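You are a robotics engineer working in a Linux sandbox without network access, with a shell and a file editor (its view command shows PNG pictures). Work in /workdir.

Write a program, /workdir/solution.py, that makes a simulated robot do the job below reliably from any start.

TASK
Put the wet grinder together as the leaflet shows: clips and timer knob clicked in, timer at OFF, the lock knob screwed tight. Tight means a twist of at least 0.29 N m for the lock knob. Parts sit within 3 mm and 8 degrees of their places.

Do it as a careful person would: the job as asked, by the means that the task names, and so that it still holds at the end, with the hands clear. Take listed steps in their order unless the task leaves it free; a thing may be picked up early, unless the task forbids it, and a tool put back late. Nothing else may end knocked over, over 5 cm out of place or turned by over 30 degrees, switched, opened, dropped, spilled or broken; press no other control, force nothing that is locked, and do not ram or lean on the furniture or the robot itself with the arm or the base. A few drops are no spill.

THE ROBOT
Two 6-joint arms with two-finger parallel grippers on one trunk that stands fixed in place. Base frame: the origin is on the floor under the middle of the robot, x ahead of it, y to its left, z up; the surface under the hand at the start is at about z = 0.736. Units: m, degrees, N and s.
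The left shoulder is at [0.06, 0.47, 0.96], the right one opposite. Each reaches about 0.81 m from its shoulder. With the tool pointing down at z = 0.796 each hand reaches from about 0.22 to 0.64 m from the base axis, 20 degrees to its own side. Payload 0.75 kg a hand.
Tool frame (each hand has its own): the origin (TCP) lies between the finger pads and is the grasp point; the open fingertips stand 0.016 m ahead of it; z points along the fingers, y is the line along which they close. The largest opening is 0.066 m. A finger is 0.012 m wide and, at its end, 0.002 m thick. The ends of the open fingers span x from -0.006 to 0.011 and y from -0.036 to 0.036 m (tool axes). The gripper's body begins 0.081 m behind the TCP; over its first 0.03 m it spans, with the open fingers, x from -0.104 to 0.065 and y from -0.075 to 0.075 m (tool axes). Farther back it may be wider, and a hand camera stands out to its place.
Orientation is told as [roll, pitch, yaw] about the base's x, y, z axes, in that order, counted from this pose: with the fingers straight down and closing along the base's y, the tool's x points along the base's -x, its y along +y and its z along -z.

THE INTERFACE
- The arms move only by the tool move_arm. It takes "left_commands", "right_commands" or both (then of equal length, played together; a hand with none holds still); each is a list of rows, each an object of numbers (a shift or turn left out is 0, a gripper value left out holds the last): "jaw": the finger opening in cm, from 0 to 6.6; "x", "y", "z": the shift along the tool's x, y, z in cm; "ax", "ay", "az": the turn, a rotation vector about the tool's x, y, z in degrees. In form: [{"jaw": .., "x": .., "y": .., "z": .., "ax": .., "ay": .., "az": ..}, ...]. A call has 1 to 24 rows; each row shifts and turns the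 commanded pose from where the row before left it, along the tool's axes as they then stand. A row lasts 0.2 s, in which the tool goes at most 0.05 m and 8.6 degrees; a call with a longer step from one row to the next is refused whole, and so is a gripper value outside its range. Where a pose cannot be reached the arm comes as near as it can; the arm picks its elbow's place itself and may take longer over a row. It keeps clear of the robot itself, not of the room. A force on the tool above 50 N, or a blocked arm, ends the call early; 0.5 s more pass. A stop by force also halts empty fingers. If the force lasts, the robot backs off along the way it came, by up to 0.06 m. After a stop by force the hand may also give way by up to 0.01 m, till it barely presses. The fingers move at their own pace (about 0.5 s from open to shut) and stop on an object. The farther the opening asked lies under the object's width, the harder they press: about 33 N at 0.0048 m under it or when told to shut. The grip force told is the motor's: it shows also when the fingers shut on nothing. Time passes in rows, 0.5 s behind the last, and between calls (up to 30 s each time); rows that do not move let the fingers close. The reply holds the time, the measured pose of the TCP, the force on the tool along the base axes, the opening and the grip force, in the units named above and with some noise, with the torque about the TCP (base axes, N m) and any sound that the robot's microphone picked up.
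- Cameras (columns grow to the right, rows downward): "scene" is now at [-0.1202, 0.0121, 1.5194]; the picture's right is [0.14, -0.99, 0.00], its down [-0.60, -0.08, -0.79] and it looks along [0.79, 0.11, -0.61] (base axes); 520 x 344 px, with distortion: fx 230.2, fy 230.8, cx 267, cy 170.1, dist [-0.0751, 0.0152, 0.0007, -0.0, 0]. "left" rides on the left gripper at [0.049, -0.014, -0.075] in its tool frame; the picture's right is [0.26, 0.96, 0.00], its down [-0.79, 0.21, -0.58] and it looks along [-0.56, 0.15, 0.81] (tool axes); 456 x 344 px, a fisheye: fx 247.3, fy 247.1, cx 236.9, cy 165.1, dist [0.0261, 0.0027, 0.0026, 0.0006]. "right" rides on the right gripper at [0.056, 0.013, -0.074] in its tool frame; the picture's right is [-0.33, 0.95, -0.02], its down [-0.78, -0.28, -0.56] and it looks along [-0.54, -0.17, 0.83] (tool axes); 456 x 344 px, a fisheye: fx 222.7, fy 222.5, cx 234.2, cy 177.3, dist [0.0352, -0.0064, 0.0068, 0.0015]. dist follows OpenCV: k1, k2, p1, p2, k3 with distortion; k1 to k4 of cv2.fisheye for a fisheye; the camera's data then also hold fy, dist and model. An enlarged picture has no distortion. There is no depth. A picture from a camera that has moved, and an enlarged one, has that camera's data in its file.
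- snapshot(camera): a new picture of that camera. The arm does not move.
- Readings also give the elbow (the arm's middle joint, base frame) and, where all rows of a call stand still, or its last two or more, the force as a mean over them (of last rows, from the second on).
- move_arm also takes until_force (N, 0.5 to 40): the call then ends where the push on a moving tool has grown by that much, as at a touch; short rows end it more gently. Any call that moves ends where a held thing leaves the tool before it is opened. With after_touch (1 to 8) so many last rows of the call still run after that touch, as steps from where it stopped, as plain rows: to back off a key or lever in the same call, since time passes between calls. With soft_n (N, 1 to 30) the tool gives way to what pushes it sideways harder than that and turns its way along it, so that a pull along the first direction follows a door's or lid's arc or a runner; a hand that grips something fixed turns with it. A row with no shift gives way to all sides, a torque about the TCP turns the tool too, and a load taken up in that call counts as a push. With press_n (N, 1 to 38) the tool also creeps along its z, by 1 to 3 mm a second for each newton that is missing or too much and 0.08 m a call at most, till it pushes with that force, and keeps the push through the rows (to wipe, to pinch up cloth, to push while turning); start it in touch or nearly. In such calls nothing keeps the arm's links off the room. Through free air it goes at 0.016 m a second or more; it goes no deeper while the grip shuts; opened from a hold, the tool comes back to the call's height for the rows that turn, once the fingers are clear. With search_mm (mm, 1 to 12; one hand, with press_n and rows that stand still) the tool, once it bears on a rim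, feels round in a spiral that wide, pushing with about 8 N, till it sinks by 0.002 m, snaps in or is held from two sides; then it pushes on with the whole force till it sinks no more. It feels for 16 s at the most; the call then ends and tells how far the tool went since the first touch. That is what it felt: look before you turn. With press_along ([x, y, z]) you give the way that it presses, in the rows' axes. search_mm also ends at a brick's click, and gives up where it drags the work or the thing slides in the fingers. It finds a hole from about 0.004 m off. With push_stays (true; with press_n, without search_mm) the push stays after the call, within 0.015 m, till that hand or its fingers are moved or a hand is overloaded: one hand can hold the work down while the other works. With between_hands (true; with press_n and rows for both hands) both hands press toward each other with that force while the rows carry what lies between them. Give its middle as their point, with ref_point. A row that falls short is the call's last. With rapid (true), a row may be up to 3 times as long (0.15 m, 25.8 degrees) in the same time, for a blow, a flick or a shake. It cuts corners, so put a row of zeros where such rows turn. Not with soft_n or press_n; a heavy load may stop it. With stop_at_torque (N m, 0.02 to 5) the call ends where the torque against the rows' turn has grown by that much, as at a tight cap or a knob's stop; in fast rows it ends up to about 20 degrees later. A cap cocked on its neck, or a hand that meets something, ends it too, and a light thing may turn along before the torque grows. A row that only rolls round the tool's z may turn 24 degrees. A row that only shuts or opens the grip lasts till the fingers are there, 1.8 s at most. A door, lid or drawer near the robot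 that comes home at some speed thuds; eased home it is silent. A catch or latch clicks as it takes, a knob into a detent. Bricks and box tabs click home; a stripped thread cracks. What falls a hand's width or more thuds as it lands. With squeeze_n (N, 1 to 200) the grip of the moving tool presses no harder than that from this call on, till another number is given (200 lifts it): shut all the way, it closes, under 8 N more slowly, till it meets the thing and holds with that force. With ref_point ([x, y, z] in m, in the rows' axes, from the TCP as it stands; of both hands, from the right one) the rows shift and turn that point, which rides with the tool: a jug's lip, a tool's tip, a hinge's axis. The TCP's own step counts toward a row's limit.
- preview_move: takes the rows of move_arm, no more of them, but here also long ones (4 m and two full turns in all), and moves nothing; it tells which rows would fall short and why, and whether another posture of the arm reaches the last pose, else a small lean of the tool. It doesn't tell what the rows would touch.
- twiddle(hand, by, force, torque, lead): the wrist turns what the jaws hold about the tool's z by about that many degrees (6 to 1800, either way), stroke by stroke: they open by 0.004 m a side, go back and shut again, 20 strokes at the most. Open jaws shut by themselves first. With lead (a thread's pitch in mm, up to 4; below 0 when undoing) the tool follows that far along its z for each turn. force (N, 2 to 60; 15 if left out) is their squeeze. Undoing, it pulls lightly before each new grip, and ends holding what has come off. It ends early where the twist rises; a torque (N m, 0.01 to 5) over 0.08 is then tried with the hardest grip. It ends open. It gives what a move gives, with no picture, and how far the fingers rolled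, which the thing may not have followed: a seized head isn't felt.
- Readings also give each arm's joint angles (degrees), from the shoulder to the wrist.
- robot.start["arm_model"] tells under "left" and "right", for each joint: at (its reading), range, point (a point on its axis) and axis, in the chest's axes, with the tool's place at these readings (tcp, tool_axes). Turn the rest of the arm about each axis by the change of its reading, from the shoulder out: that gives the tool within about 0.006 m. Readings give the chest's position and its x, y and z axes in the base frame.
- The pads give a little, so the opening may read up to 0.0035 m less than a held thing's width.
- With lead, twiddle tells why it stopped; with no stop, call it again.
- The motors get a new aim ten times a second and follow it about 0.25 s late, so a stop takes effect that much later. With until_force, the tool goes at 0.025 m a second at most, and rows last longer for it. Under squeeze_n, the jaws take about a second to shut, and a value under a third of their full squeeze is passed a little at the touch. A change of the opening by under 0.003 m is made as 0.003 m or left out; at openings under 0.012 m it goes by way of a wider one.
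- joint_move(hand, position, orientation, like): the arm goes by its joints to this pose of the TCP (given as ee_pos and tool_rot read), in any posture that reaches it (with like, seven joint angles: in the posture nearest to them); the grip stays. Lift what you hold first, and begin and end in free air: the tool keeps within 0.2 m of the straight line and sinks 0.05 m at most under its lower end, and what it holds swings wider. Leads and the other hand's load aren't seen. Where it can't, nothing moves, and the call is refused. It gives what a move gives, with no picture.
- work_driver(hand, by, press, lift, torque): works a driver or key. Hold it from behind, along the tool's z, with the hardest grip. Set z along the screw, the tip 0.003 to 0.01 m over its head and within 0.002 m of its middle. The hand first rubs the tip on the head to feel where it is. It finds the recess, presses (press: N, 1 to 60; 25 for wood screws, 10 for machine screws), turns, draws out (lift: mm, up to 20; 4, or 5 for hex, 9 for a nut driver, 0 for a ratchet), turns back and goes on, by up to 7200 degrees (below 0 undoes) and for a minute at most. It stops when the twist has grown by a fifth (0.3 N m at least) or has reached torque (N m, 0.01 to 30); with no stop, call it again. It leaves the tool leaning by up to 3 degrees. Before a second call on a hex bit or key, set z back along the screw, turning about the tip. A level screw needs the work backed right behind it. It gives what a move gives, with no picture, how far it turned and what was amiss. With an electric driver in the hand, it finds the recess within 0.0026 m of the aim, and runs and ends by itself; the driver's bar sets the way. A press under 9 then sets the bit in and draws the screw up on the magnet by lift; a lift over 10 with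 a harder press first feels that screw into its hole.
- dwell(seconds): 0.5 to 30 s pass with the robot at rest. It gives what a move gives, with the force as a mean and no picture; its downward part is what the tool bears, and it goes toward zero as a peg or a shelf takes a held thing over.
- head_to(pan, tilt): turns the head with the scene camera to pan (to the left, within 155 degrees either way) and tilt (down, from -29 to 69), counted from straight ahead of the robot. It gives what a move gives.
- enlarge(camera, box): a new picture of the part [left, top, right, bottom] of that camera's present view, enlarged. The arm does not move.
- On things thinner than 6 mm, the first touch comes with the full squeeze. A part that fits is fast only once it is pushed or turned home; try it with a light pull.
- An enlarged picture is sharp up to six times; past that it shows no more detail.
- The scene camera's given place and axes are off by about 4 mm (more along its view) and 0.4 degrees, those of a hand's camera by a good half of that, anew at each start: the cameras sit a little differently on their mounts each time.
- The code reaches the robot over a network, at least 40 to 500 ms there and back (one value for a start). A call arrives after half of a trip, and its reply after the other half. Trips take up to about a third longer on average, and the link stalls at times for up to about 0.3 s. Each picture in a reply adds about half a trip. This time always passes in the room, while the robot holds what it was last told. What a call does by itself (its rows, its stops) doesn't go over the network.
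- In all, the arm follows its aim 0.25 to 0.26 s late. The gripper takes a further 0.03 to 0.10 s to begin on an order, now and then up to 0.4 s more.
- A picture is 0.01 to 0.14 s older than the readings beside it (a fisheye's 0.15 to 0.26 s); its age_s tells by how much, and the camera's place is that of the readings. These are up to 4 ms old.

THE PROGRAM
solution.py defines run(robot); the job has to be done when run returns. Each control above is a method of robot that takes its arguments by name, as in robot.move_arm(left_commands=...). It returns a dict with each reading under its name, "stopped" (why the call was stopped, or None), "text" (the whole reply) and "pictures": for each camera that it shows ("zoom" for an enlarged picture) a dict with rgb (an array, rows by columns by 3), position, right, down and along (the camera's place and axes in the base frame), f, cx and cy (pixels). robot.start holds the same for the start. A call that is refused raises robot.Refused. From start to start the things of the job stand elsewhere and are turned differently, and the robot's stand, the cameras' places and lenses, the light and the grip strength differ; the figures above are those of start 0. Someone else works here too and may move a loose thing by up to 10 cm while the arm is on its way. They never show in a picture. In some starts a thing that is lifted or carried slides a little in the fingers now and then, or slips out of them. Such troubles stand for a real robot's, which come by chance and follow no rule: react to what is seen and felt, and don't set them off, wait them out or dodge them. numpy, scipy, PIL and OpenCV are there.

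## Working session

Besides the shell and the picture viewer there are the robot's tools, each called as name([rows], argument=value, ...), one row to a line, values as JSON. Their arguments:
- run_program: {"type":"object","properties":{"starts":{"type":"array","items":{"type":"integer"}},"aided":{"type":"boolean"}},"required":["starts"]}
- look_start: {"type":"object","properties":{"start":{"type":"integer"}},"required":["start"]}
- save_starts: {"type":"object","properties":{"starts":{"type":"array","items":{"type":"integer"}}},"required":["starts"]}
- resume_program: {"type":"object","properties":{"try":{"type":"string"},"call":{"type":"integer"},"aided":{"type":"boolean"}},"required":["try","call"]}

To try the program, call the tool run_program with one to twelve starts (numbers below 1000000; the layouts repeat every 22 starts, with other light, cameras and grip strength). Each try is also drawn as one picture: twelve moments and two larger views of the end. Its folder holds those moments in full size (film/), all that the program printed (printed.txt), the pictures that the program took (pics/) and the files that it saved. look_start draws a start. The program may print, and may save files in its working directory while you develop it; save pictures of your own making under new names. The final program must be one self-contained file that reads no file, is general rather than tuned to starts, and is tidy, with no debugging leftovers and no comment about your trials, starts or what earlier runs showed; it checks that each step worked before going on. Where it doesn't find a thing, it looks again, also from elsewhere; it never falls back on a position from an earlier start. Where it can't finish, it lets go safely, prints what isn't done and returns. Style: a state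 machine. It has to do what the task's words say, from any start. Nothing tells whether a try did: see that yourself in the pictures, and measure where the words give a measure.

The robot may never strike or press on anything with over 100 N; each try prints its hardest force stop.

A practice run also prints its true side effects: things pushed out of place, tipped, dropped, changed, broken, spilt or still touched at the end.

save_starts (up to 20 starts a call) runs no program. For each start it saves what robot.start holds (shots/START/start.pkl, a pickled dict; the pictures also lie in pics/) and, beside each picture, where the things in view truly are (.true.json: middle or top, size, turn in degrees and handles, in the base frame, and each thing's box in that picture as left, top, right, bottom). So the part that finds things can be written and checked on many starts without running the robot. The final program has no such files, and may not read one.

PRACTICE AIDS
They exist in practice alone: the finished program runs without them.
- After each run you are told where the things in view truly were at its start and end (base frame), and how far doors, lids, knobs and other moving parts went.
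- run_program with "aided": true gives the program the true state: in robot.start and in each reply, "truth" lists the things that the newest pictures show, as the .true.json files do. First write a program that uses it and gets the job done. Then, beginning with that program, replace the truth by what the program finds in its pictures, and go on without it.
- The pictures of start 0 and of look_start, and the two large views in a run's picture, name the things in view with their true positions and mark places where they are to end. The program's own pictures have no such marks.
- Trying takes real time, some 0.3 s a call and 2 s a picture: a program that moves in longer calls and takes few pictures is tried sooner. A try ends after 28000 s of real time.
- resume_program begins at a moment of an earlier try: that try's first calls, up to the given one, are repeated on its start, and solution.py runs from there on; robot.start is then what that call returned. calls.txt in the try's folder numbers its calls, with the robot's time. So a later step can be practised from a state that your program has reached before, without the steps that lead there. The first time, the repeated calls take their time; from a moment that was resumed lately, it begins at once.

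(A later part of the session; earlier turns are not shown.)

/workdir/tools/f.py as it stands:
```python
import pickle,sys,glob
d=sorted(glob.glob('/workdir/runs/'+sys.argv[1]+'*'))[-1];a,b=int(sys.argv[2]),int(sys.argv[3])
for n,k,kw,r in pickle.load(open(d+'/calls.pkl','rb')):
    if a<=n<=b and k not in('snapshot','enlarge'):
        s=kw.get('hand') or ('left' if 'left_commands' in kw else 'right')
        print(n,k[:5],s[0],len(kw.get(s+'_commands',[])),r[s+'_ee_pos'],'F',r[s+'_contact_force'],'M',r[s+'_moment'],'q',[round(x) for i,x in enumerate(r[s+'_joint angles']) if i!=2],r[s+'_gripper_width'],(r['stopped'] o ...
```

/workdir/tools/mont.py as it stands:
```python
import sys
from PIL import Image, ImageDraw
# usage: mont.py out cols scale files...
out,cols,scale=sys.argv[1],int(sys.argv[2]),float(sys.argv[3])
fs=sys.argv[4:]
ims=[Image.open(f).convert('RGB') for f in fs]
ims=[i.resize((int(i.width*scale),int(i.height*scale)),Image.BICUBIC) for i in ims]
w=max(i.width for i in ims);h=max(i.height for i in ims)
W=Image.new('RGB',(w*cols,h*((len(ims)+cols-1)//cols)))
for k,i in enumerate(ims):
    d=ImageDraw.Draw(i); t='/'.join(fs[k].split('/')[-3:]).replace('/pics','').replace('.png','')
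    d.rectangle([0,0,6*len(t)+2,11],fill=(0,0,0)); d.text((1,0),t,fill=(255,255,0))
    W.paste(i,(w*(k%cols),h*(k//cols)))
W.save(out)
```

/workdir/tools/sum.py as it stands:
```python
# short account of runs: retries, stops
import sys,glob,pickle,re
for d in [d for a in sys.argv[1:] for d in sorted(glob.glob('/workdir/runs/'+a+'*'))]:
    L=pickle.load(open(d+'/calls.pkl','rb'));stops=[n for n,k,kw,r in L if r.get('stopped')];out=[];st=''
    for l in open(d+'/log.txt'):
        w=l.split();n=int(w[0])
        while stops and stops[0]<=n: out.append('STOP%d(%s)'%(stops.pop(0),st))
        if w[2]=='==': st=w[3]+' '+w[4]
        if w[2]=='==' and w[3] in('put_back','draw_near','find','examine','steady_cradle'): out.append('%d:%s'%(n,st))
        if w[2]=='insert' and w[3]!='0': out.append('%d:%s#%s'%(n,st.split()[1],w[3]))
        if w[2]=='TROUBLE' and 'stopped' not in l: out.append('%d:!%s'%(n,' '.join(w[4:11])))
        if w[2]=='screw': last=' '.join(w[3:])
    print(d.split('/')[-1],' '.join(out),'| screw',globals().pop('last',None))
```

```bash
cd /workdir && awk '$1>=268 && $1<=368' runs/060_start52/log.txt | grep -v -E "look|==" | cut -c1-130 | head -50; ls runs/060_start52/v{28,29,30,31,32}*.jpg | xargs -n1 basename | tr '\n' ' '; python tools/f.py 060_start52 280 330
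```

```text
272 606s plan clip left 1.8 62.5 False 0.0
278 621s at grip [0.669, 0.514, -0.469]
279 622s width 24.0 25.1
283 630s align [0.2, -2.6, -28.9, -0.1, 0.0, -0.1] [-0.04, -0.582, 0.596, -0.28, 0.183, -0.024]
286 633s align [0.679, 0.607, 0.443, -0.692, -0.227, -0.028] [0.188, -0.842, 0.017, -0.277, 0.158, -0.261]
287 637s insert 0 [2.2, -1.8, 9.3] [8.4, -5.9, 18.7]
289 640s insert 1 [1.6, -3.7, 8.3] [13.3, -8.6, 19.5]
291 643s insert 2 [1.0, 0.4, 7.5] [5.5, -1.9, 18.3]
293 646s insert 3 [1.7, 0.1, 7.2] [2.5, 1.6, 16.3]
295 649s insert 4 [-1.6, 0.3, 5.7] [5.2, -1.9, 17.0]
297 652s insert 5 [-0.8, -0.8, 4.9] [4.3, -3.5, 19.4]
299 655s insert 6 [-0.0, -1.6, 5.0] [5.8, -3.2, 18.2]
300 657s TROUBLE the clip does not go into its place
303 657s align [5.7, 2.9, -2.4, -24.5, 5.6, 1.4] [-1.4, -0.0, -1.0, 0.7, -24.5, -0.0]
306 663s align [-7.5, -1.1, -27.3, -0.1, 0.3, -1.6] [-1.7, 0.2, -0.4, -0.2, -25.4, -0.5]
310 668s align [-8.9, -2.0, -31.1, 1.3, 1.0, -1.6] [-1.7, 0.2, -0.3, -0.5, -25.5, -0.6]
314 673s align [-9.8, -1.4, -31.8, 2.0, 2.1, -1.2] [-1.9, 0.2, 0.0, -0.7, -25.5, -0.6]
324 690s the left arm was stopped: stopped in row 10 (left hand): the force on the tool p
324 690s insert 0 [8.8, 1.3, 52.9] [-2.2, 0.3, 2.5]
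327 695s the left arm was stopped: stopped in row 10 (left hand): the force on the tool p
327 695s insert 1 [-0.3, -2.7, 50.2] [-3.4, 0.4, 0.8]
330 700s the left arm was stopped: stopped in row 9 (left hand): the force on the tool pa
330 700s insert 2 [4.0, 1.2, 50.5] [-1.7, 0.3, 2.4]
333 705s the left arm was stopped: stopped in row 9 (left hand): the force on the tool pa
333 705s insert 3 [1.4, -3.3, 49.5] [-0.7, -1.2, 2.1]
336 711s the left arm was stopped: stopped in row 9 (left hand): the force on the tool pa
336 711s insert 4 [3.3, 1.2, 50.9] [-2.0, 0.2, 2.8]
339 715s the left arm was stopped: stopped in row 8 (left hand): the force on the tool pa
339 715s insert 5 [1.4, -1.9, 49.6] [-4.4, 1.1, 1.7]
342 720s the left arm was stopped: stopped in row 10 (left hand): the force on the tool p
342 720s insert 6 [1.5, -3.3, 50.9] [-0.9, -1.6, 3.4]
344 724s TROUBLE the clip does not go into its place
347 724s align [-7.5, 6.4, -30.7, 1.7, 0.4, -9.1] [-2.1, 0.2, 0.4, -0.7, -25.3, -0.2]
351 729s align [-3.4, 7.2, -29.7, 1.2, -0.1, -7.5] [-2.4, 0.3, 0.9, -0.7, -25.4, -0.1]
356 736s align [-2.2, 7.7, -28.3, 0.6, 0.4, -7.2] [-2.5, 0.3, 1.0, -0.7, -25.8, 0.0]
361 743s align [-2.6, 8.9, -27.8, 0.5, 0.9, -8.0] [-2.6, 0.3, 1.1, -0.7, -26.2, 0.1]
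365 753s TROUBLE the left arm was stopped: stopped in row 4 (left hand): the force on the tool passed its limit at 50 N (the readi
368 753s align [-2.3, 8.2, -27.6, 0.4, 1.1, -8.5] [-2.8, 0.3, 1.5, -0.9, -26.4, -0.1]
v282.jpg v283.jpg v285.jpg v286.jpg v301.jpg v302.jpg v303.jpg v305.jpg v306.jpg v309.jpg v310.jpg v313.jpg v314.jpg 280 move_ l 4 [0.2992, 0.182, 0.8809] F [3.6, -16.4, -9.1] M [-0.27, 0.1, -0.23] q [76, 30, 108, -56, 84, 142] 0.024 
281 move_ l 23 [0.4166, 0.0353, 0.9625] F [3.7, -3.8, 6.5] M [0.29, 0.2, -0.17] q [42, 32, 68, 27, 67, 112] 0.024 
284 move_ l 4 [0.4155, 0.0332, 0.9326] F [4.9, -2.4, 7.0] M [0.3, 0.2, -0.16] q [42, 34, 70, 28, 63, 110] 0.024 
287 move_ l 6 [0.418, 0.0323, 0.9231] F [8.4, -5.9, 18.7] M [0.18, 0.38, -0.18] q [42, 34, 72, 31, 60, 107] 0.024 
288 move_ l 3 [0.4155, 0.0333, 0.9273] F [-1.5, 1.2, -9.6] M [-0.24, -0.19, 0.17] q [42, 34, 71, 29, 62, 108] 0.024 
289 move_ l 4 [0.4173, 0.0304, 0.9222] F [13.3, -8.6, 19.5] M [0.18, 0.32, -0.22] q [42, 34, 72, 30, 60, 108] 0.024 
290 move_ l 4 [0.4156, 0.0348, 0.9264] F [2.3, -6.4, -9.4] M [-0.31, -0.2, 0.18] q [42, 33, 72, 29, 62, 108] 0.024 
291 move_ l 4 [0.4168, 0.0344, 0.9216] F [5.5, -1.9, 18.3] M [0.28, 0.44, -0.05] q [42, 34, 73, 30, 60, 108] 0.024 
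292 move_ l 3 [0.4149, 0.0346, 0.9225] F [-18.6, 16.3, -3.2] M [-0.28, -0.2, 0.24] q [42, 34, 72, 29, 62, 108] 0.024 
293 move_ l 4 [0.4175, 0.0339, 0.9214] F [2.5, 1.6, 16.3] M [0.34, 0.42, -0.08] q [42, 34, 72, 30, 61, 108] 0.024 
294 move_ l 3 [0.4123, 0.0351, 0.9251] F [8.3, -7.5, -4.7] M [-0.13, 0.04, 0.02] q [42, 33, 72, 29, 62, 108] 0.024 
295 move_ l 4 [0.4141, 0.0343, 0.9199] F [5.2, -1.9, 17.0] M [0.29, 0.49, -0.06] q [42, 33, 74, 30, 60, 108] 0.024 
296 move_ l 3 [0.4127, 0.0339, 0.921] F [-20.6, 13.9, -3.4] M [-0.29, -0.13, 0.27] q [42, 34, 72, 29, 62, 109] 0.024 
297 move_ l 3 [0.415, 0.0331, 0.9191] F [4.3, -3.5, 19.4] M [0.31, 0.48, -0.03] q [42, 34, 72, 30, 61, 108] 0.024 
298 move_ l 3 [0.4127, 0.0329, 0.9217] F [-4.3, 3.4, -11.1] M [-0.25, -0.2, 0.24] q [42, 34, 72, 29, 62, 109] 0.024 
299 move_ l 3 [0.4157, 0.0323, 0.9192] F [5.8, -3.2, 18.2] M [0.29, 0.44, -0.08] q [42, 34, 72, 30, 60, 108] 0.024 
300 move_ l 4 [0.4133, 0.0339, 0.9316] F [-1.6, 0.8, -8.9] M [-0.24, -0.21, 0.15] q [42, 33, 71, 29, 63, 109] 0.024 
304 move_ l 6 [0.4243, 0.0379, 0.9545] F [10.4, -3.9, 31.8] M [4.91, -0.7, 0.68] q [34, 30, 84, 63, 57, 81] 0.024 
307 joint l 0 [0.4236, 0.038, 0.9548] F [-6.3, 2.9, -1.4] M [0.38, -0.27, 0.23] q [35, 30, 84, 63, 57, 81] 0.024 
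308 move_ l 4 [0.4257, 0.0387, 0.9581] F [14.2, -0.9, 37.3] M [5.9, -0.24, 0.05] q [34, 30, 84, 65, 57, 78] 0.024 
311 joint l 0 [0.4257, 0.0386, 0.9585] F [5.4, -3.0, 3.2] M [1.28, -0.23, 0.17] q [34, 30, 84, 65, 57, 78] 0.024 
312 move_ l 4 [0.4262, 0.0387, 0.9593] F [14.7, -2.0, 38.7] M [6.24, -0.37, -0.06] q [34, 30, 85, 66, 56, 77] 0.024 
315 joint l 0 [0.4259, 0.0385, 0.9597] F [5.0, -2.8, 3.8] M [1.42, -0.25, 0.02] q [34, 30, 85, 66, 56, 77] 0.024 
316 move_ l 4 [0.4248, 0.0388, 0.9588] F [16.5, -3.8, 40.7] M [6.33, -0.53, -0.15] q [34, 30, 85, 65, 56, 76] 0.024 
317 joint l 0 [0.4243, 0.0386, 0.9593] F [-1.6, 0.0, 3.3] M [1.55, -0.38, 0.33] q [34, 29, 85, 65, 56, 76] 0.024 
318 move_ l 4 [0.4243, 0.0388, 0.9588] F [13.8, -0.9, 39.7] M [6.45, -0.64, -0.18] q [34, 29, 85, 65, 56, 75] 0.024 
319 joint l 0 [0.4233, 0.0386, 0.9583] F [-2.0, 1.2, 2.2] M [1.32, -0.29, 0.26] q [34, 29, 85, 65, 56, 75] 0.024 
320 move_ l 4 [0.4229, 0.0388, 0.9578] F [16.5, -2.8, 38.7] M [6.02, -1.13, 0.09] q [34, 29, 85, 65, 56, 75] 0.024 
321 joint l 0 [0.4229, 0.0385, 0.9586] F [5.6, -3.1, 7.2] M [1.67, -0.29, 0.16] q [34, 29, 85, 65, 56, 75] 0.024 
322 move_ l 4 [0.423, 0.0387, 0.9583] F [3.7, 6.6, 35.3] M [5.02, -0.78, -0.28] q [34, 29, 85, 65, 56, 75] 0.024 
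323 joint l 0 [0.4228, 0.0385, 0.9588] F [8.0, -3.0, 7.0] M [1.71, -0.17, 0.02] q [34, 29, 85, 65, 56, 75] 0.024 
324 move_ l 12 [0.4243, 0.0389, 0.9608] F [-2.2, 0.3, 2.5] M [1.06, -0.37, 0.27] q [34, 29, 86, 67, 55, 74] 0.024 row 10 (left hand): the force on the tool passed its limit 
325 joint l 0 [0.4243, 0.0388, 0.9608] F [13.6, -7.2, 7.2] M [1.43, 0.01, -0.3] q [34, 29, 86, 67, 55, 74] 0.024 
326 move_ l 5 [0.4084, 0.0319, 0.9669] F [-14.5, 10.8, -1.9] M [-0.08, -0.14, 0.28] q [36, 29, 84, 62, 59, 82] 0.024 
327 move_ l 14 [0.4154, 0.0348, 0.9582] F [-3.4, 0.4, 0.8] M [0.73, -0.24, 0.32] q [35, 29, 86, 65, 57, 80] 0.024 row 10 (left hand): the force on the tool passed its limit 
328 joint l 0 [0.4153, 0.0347, 0.9582] F [8.2, -1.5, 5.5] M [1.36, 0.12, -0.29] q [35, 29, 86, 65, 57, 80] 0.024 
329 move_ l 4 [0.4116, 0.0371, 0.9604] F [-4.6, 2.2, -9.0] M [-0.05, -0.17, 0.32] q [35, 29, 84, 62, 59, 81] 0.024 
330 move_ l 12 [0.4195, 0.0387, 0.9585] F [-1.7, 0.3, 2.4] M [0.98, -0.35, 0.34] q [34, 29, 86, 65, 57, 80] 0.024 row 9 (left hand): the force on the tool passed its limit als: cannot access 'runs/060_start52/v29*.jpg': No such file or directory
ls: cannot access 'runs/060_start52/v32*.jpg': No such file or directory
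```

```bash
cd /workdir && python tools/mont.py /tmp/m.png 3 0.8 runs/060_start52/v{285,286,301,303,305,306}.jpg
```

```text
(no output)
```

View /tmp/m.png

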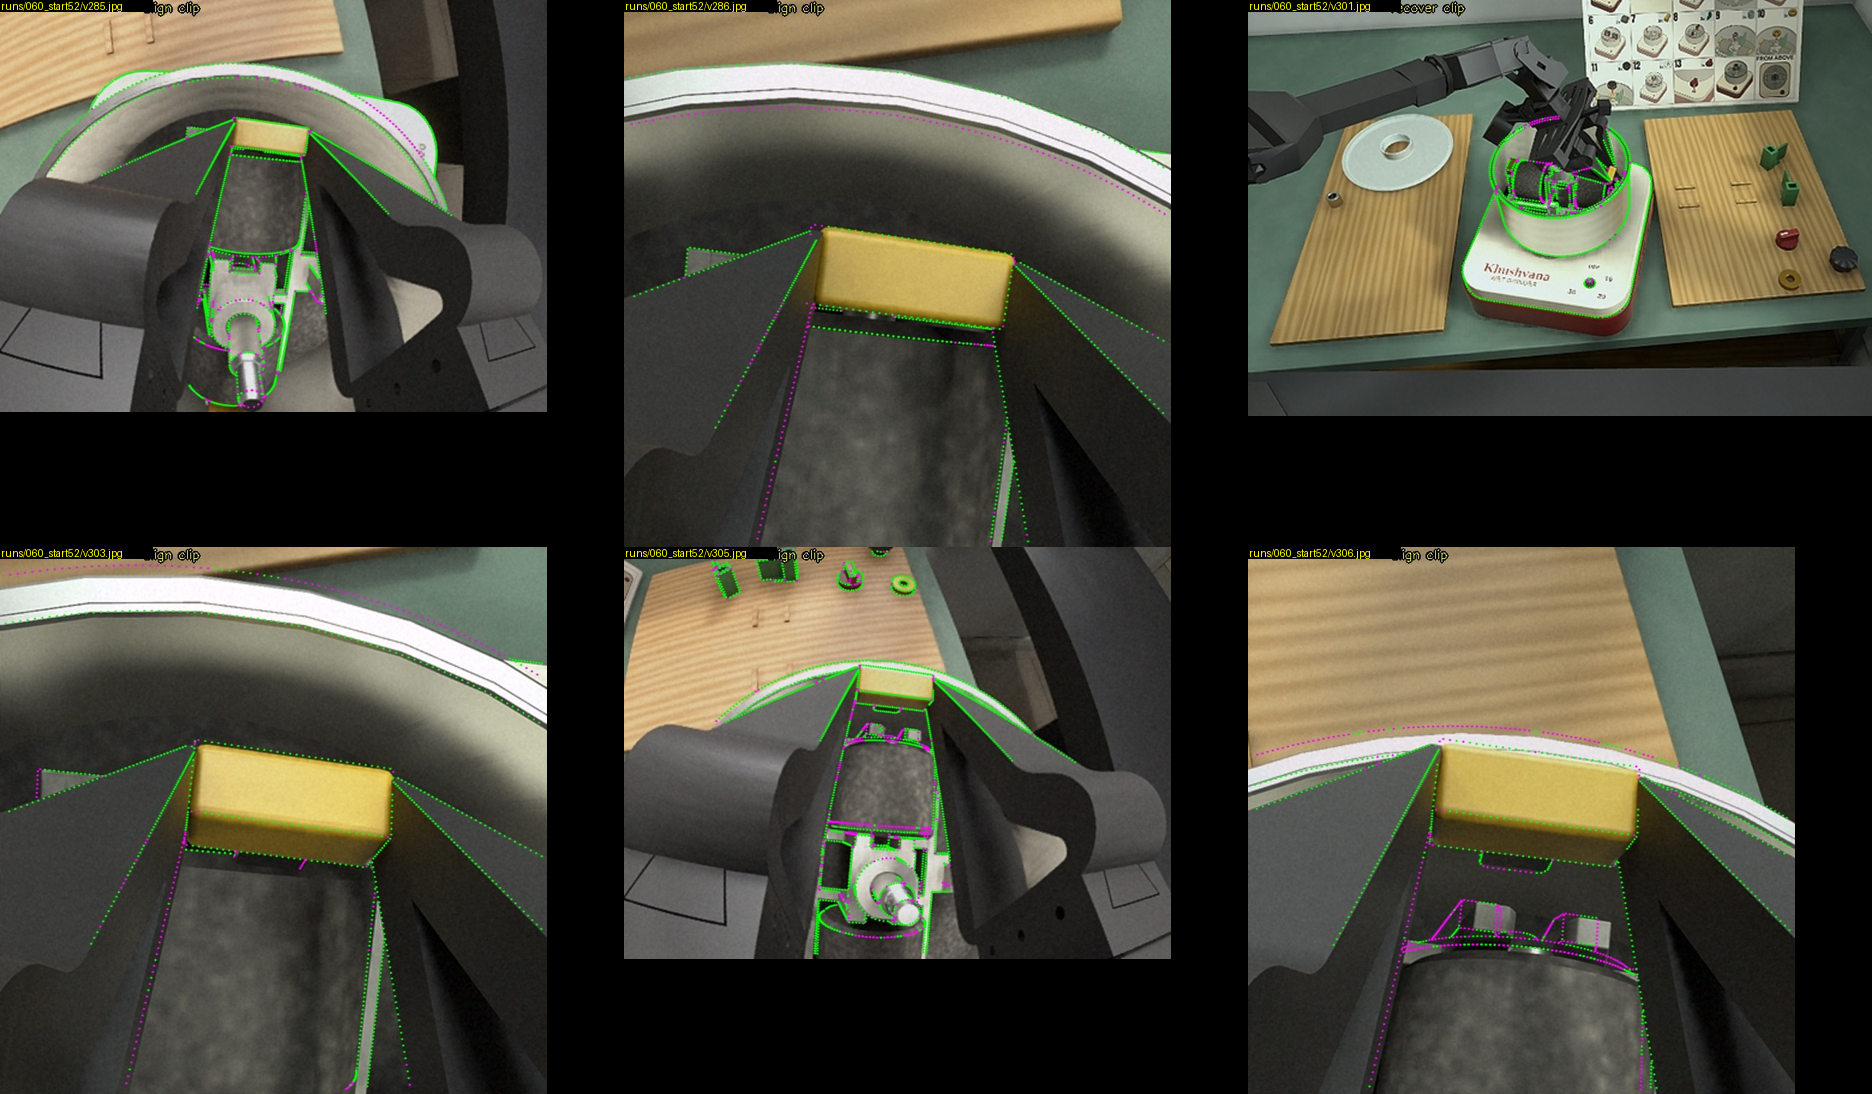

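```bash
cd /workdir && python tools/sum.py 056 057 | sed -E 's/(STOP[0-9]+\([a-z_ ]+\) ?)+/STOPS /g' | cut -c1-420; grep -h -A3 "== insert clip" runs/05[6-8]*/log.txt runs/060*/log.txt | grep "insert 0" | awk '{print $5,$6,$7}' | tr '\n' ' '
```

```text
056_start12 57:!coupling is not where it was 61:find coupling 153:stone#1 155:stone#2 | screw -75.0 0.66 0.28 23.4 -0.067
056_start13 STOPS 73:!drum has slipped out of the fingers 78:find drum STOPS 106:drum#1 108:drum#2 | screw -40.0 0.425 0.195 146.8 -0.607
056_start14 STOPS 305:!fingers did not get hold of the 315:!fingers did not get hold of the 339:wiper#1 341:wiper#2 | screw -75.0 0.42 0.28 23.4 -0.175
056_start15 120:find cradle 142:!fingers did not get hold of the 158:put_back cradle 168:find cradle STOPS 205:examine stone 209:!good hold brings the stone to its STOPS 274:put_back stone STOPS 277:put_back stone STOPS 280:put_back stone STOPS 283:put_back stone STOPS 286:put_back stone STOPS 289:put_back stone STOPS 292:put_back stone STOPS 295:put_back stone STOPS 298:put_back stone STOPS 301:put_back stone STOPS 
056_start16 103:!collar is not where it was 107:find collar 275:clip#1 329:steady_cradle clip 337:steady_cradle clip | screw -40.0 1.1 0.38 30.4 -0.25
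057_start17 144:find cradle 184:put_back cradle 192:find cradle 338:steady_cradle clip 346:steady_cradle clip | screw -75.0 0.54 0.31 23.4 -0.292
057_start18 STOPS 91:drum#1 STOPS 94:drum#2 100:find drum STOPS 110:find drum 165:!drum is not to be seen 169:find drum STOPS 205:drum#1 288:!clip is not where it was 292:find clip 329:clip#1 353:steady_cradle clip 363:steady_cradle clip 428:steady_cradle clip 436:steady_cradle clip 524:!washer is not where it was 528:find washer STOPS 674:put_back cover STOPS 677:put_back cover STOPS 702:put_back cover STOPS 717:put
057_start19 72:!fingers did not get hold of the 238:find clip 281:wiper#1 283:wiper#2 285:wiper#3 287:wiper#4 289:wiper#5 291:wiper#6 292:!wiper does not go into its place 332:!sleeve is not where it was 336:find sleeve | screw -75.0 0.705 0.105 23.4 -1.0
057_start20 176:stone#1 178:stone#2 179:!stone does not go into its place 189:stone#1 191:stone#2 192:!stone does not go into its place 197:stone#1 199:stone#2 200:!stone does not go into its place 208:stone#1 210:stone#2 252:clip#1 320:examine wiper 325:!good hold brings the wiper to its 329:examine wiper 333:!good hold brings the wiper to its 337:find wiper 340:examine wiper 344:!good hold brings the wiper to its 3
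057_start21 118:cradle#1 120:cradle#2 122:cradle#3 124:cradle#4 126:cradle#5 128:cradle#6 466:timer#1 468:timer#2 470:timer#3 472:timer#4 474:timer#5 | screw -75.0 0.55 0.16 23.4 -0.636
[-0.1, 0.1, 1.8] [-0.789, 0.637, 0.508] [-0.1, -0.1, -2.9] [-0.7, 0.8, -2.9] [0.7, 1.7, 0.5] [2.1, 0.8, -0.7] [-0.1, 0.384, 0.145] [1.5, 0.0, 6.5] [0.5, 0.2, -1.7] [1.4, -0.3, 3.4] [0.217, -0.371, 0.325] [3.4, 1.5, 10.7] [-0.6, 0.2, 1.5] [-1.3, -1.5, -0.5] [0.1, -1.9, -3.4] [3.8, 0.1, 8.9] [1.0, -0.5, -2.4] [0.43, -0.875, -0.691] [-0.7, 0.8, -1.4] [0.7, -0.5, -3.6] [-2.1, 0.6, -0.9] [0.2, -0.1, 1.0] [-0.9, -0.9, -1.9] [0.4, -0.4, 1.3] [1.3, 0.1, 1.3] [0.6, -0.2, -1.2] [2.2, -1.8, 9.3] [8.8, 1.3, 52.9] [-1.7, -0.3, -3.8] [0.157, 0.183, -0.771] [0.2, 0.0, 2.6] [1.7, 0.6, -1.1] [0.1, 0.2, 2.1] 
```

```bash
cd /workdir && awk '$1>=143 && $1<=212' runs/057_start17/log.txt | cut -c1-120 | head -50; ls runs/057_start17/v1[4-9]*.jpg | xargs -n1 basename | tr '\n' ' '
```

```text
144 254s   look 3 base:0.45/134 coll:0.81/87 
144 254s seated collar True [0.267, 0.172, -0.025, 0.101, -0.077, -0.027]
144 254s == choose collar cpu 44 mem 501
144 254s == tick_off collar cpu 44 mem 501
144 254s == choose cradle cpu 44 mem 501
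144 254s == find cradle cpu 44 mem 501
147 260s   look 3 base:0.83/188 
154 268s   look 7 base:0.73/165 
161 276s   look 10 base:0.74/139 clip:0.37/22 wipe:0.39/24 
166 284s   look 2  
168 289s   look 4 base:0.57/73 
176 302s   look 11 base:0.79/240 
177 302s == choose cradle cpu 64 mem 501
177 302s plan cradle right 1.1 35.0 False 0.0
177 302s == pick cradle cpu 66 mem 501
179 310s   look 4 base:0.84/33 crad:0.76/1065 cove:0.28/33 
180 312s at grip [0.3, -1.4, 0.0]
181 313s width 23.1 24.8
182 314s == carry cradle cpu 67 mem 501
183 320s == align cradle cpu 67 mem 501
184 320s   look 6 crad:0.06/1398 wipe:0.36/66 
184 320s   look 5 crad:0.08/1341 wipe:0.36/66 
184 320s == put_back cradle cpu 69 mem 513
190 333s   look 4 base:0.88/52 crad:0.13/1012 
190 333s   look 4 base:0.88/52 crad:0.12/1384 
192 337s   look 4 base:0.90/64 crad:0.15/777 
192 337s   look 4 base:0.90/64 crad:0.08/837 
192 337s == choose cradle cpu 73 mem 520
192 337s == find cradle cpu 73 mem 520
195 344s   look 3 base:0.80/188 
202 352s   look 8 base:0.90/18 
203 352s == choose cradle cpu 80 mem 520
203 352s plan cradle right 0.775 30.1 False 0.0
203 352s == pick cradle cpu 82 mem 520
205 359s   look 3 crad:0.71/1179 
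208 363s at grip [0.0, 1.3, 1.6]
209 364s width 23.5 24.8
210 366s == carry cradle cpu 82 mem 520
212 372s == align cradle cpu 83 mem 520
v144.jpg v147.jpg v154.jpg v161.jpg v166.jpg v168.jpg v176.jpg v179.jpg v184.jpg v190.jpg v192.jpg v195.jpg 
```

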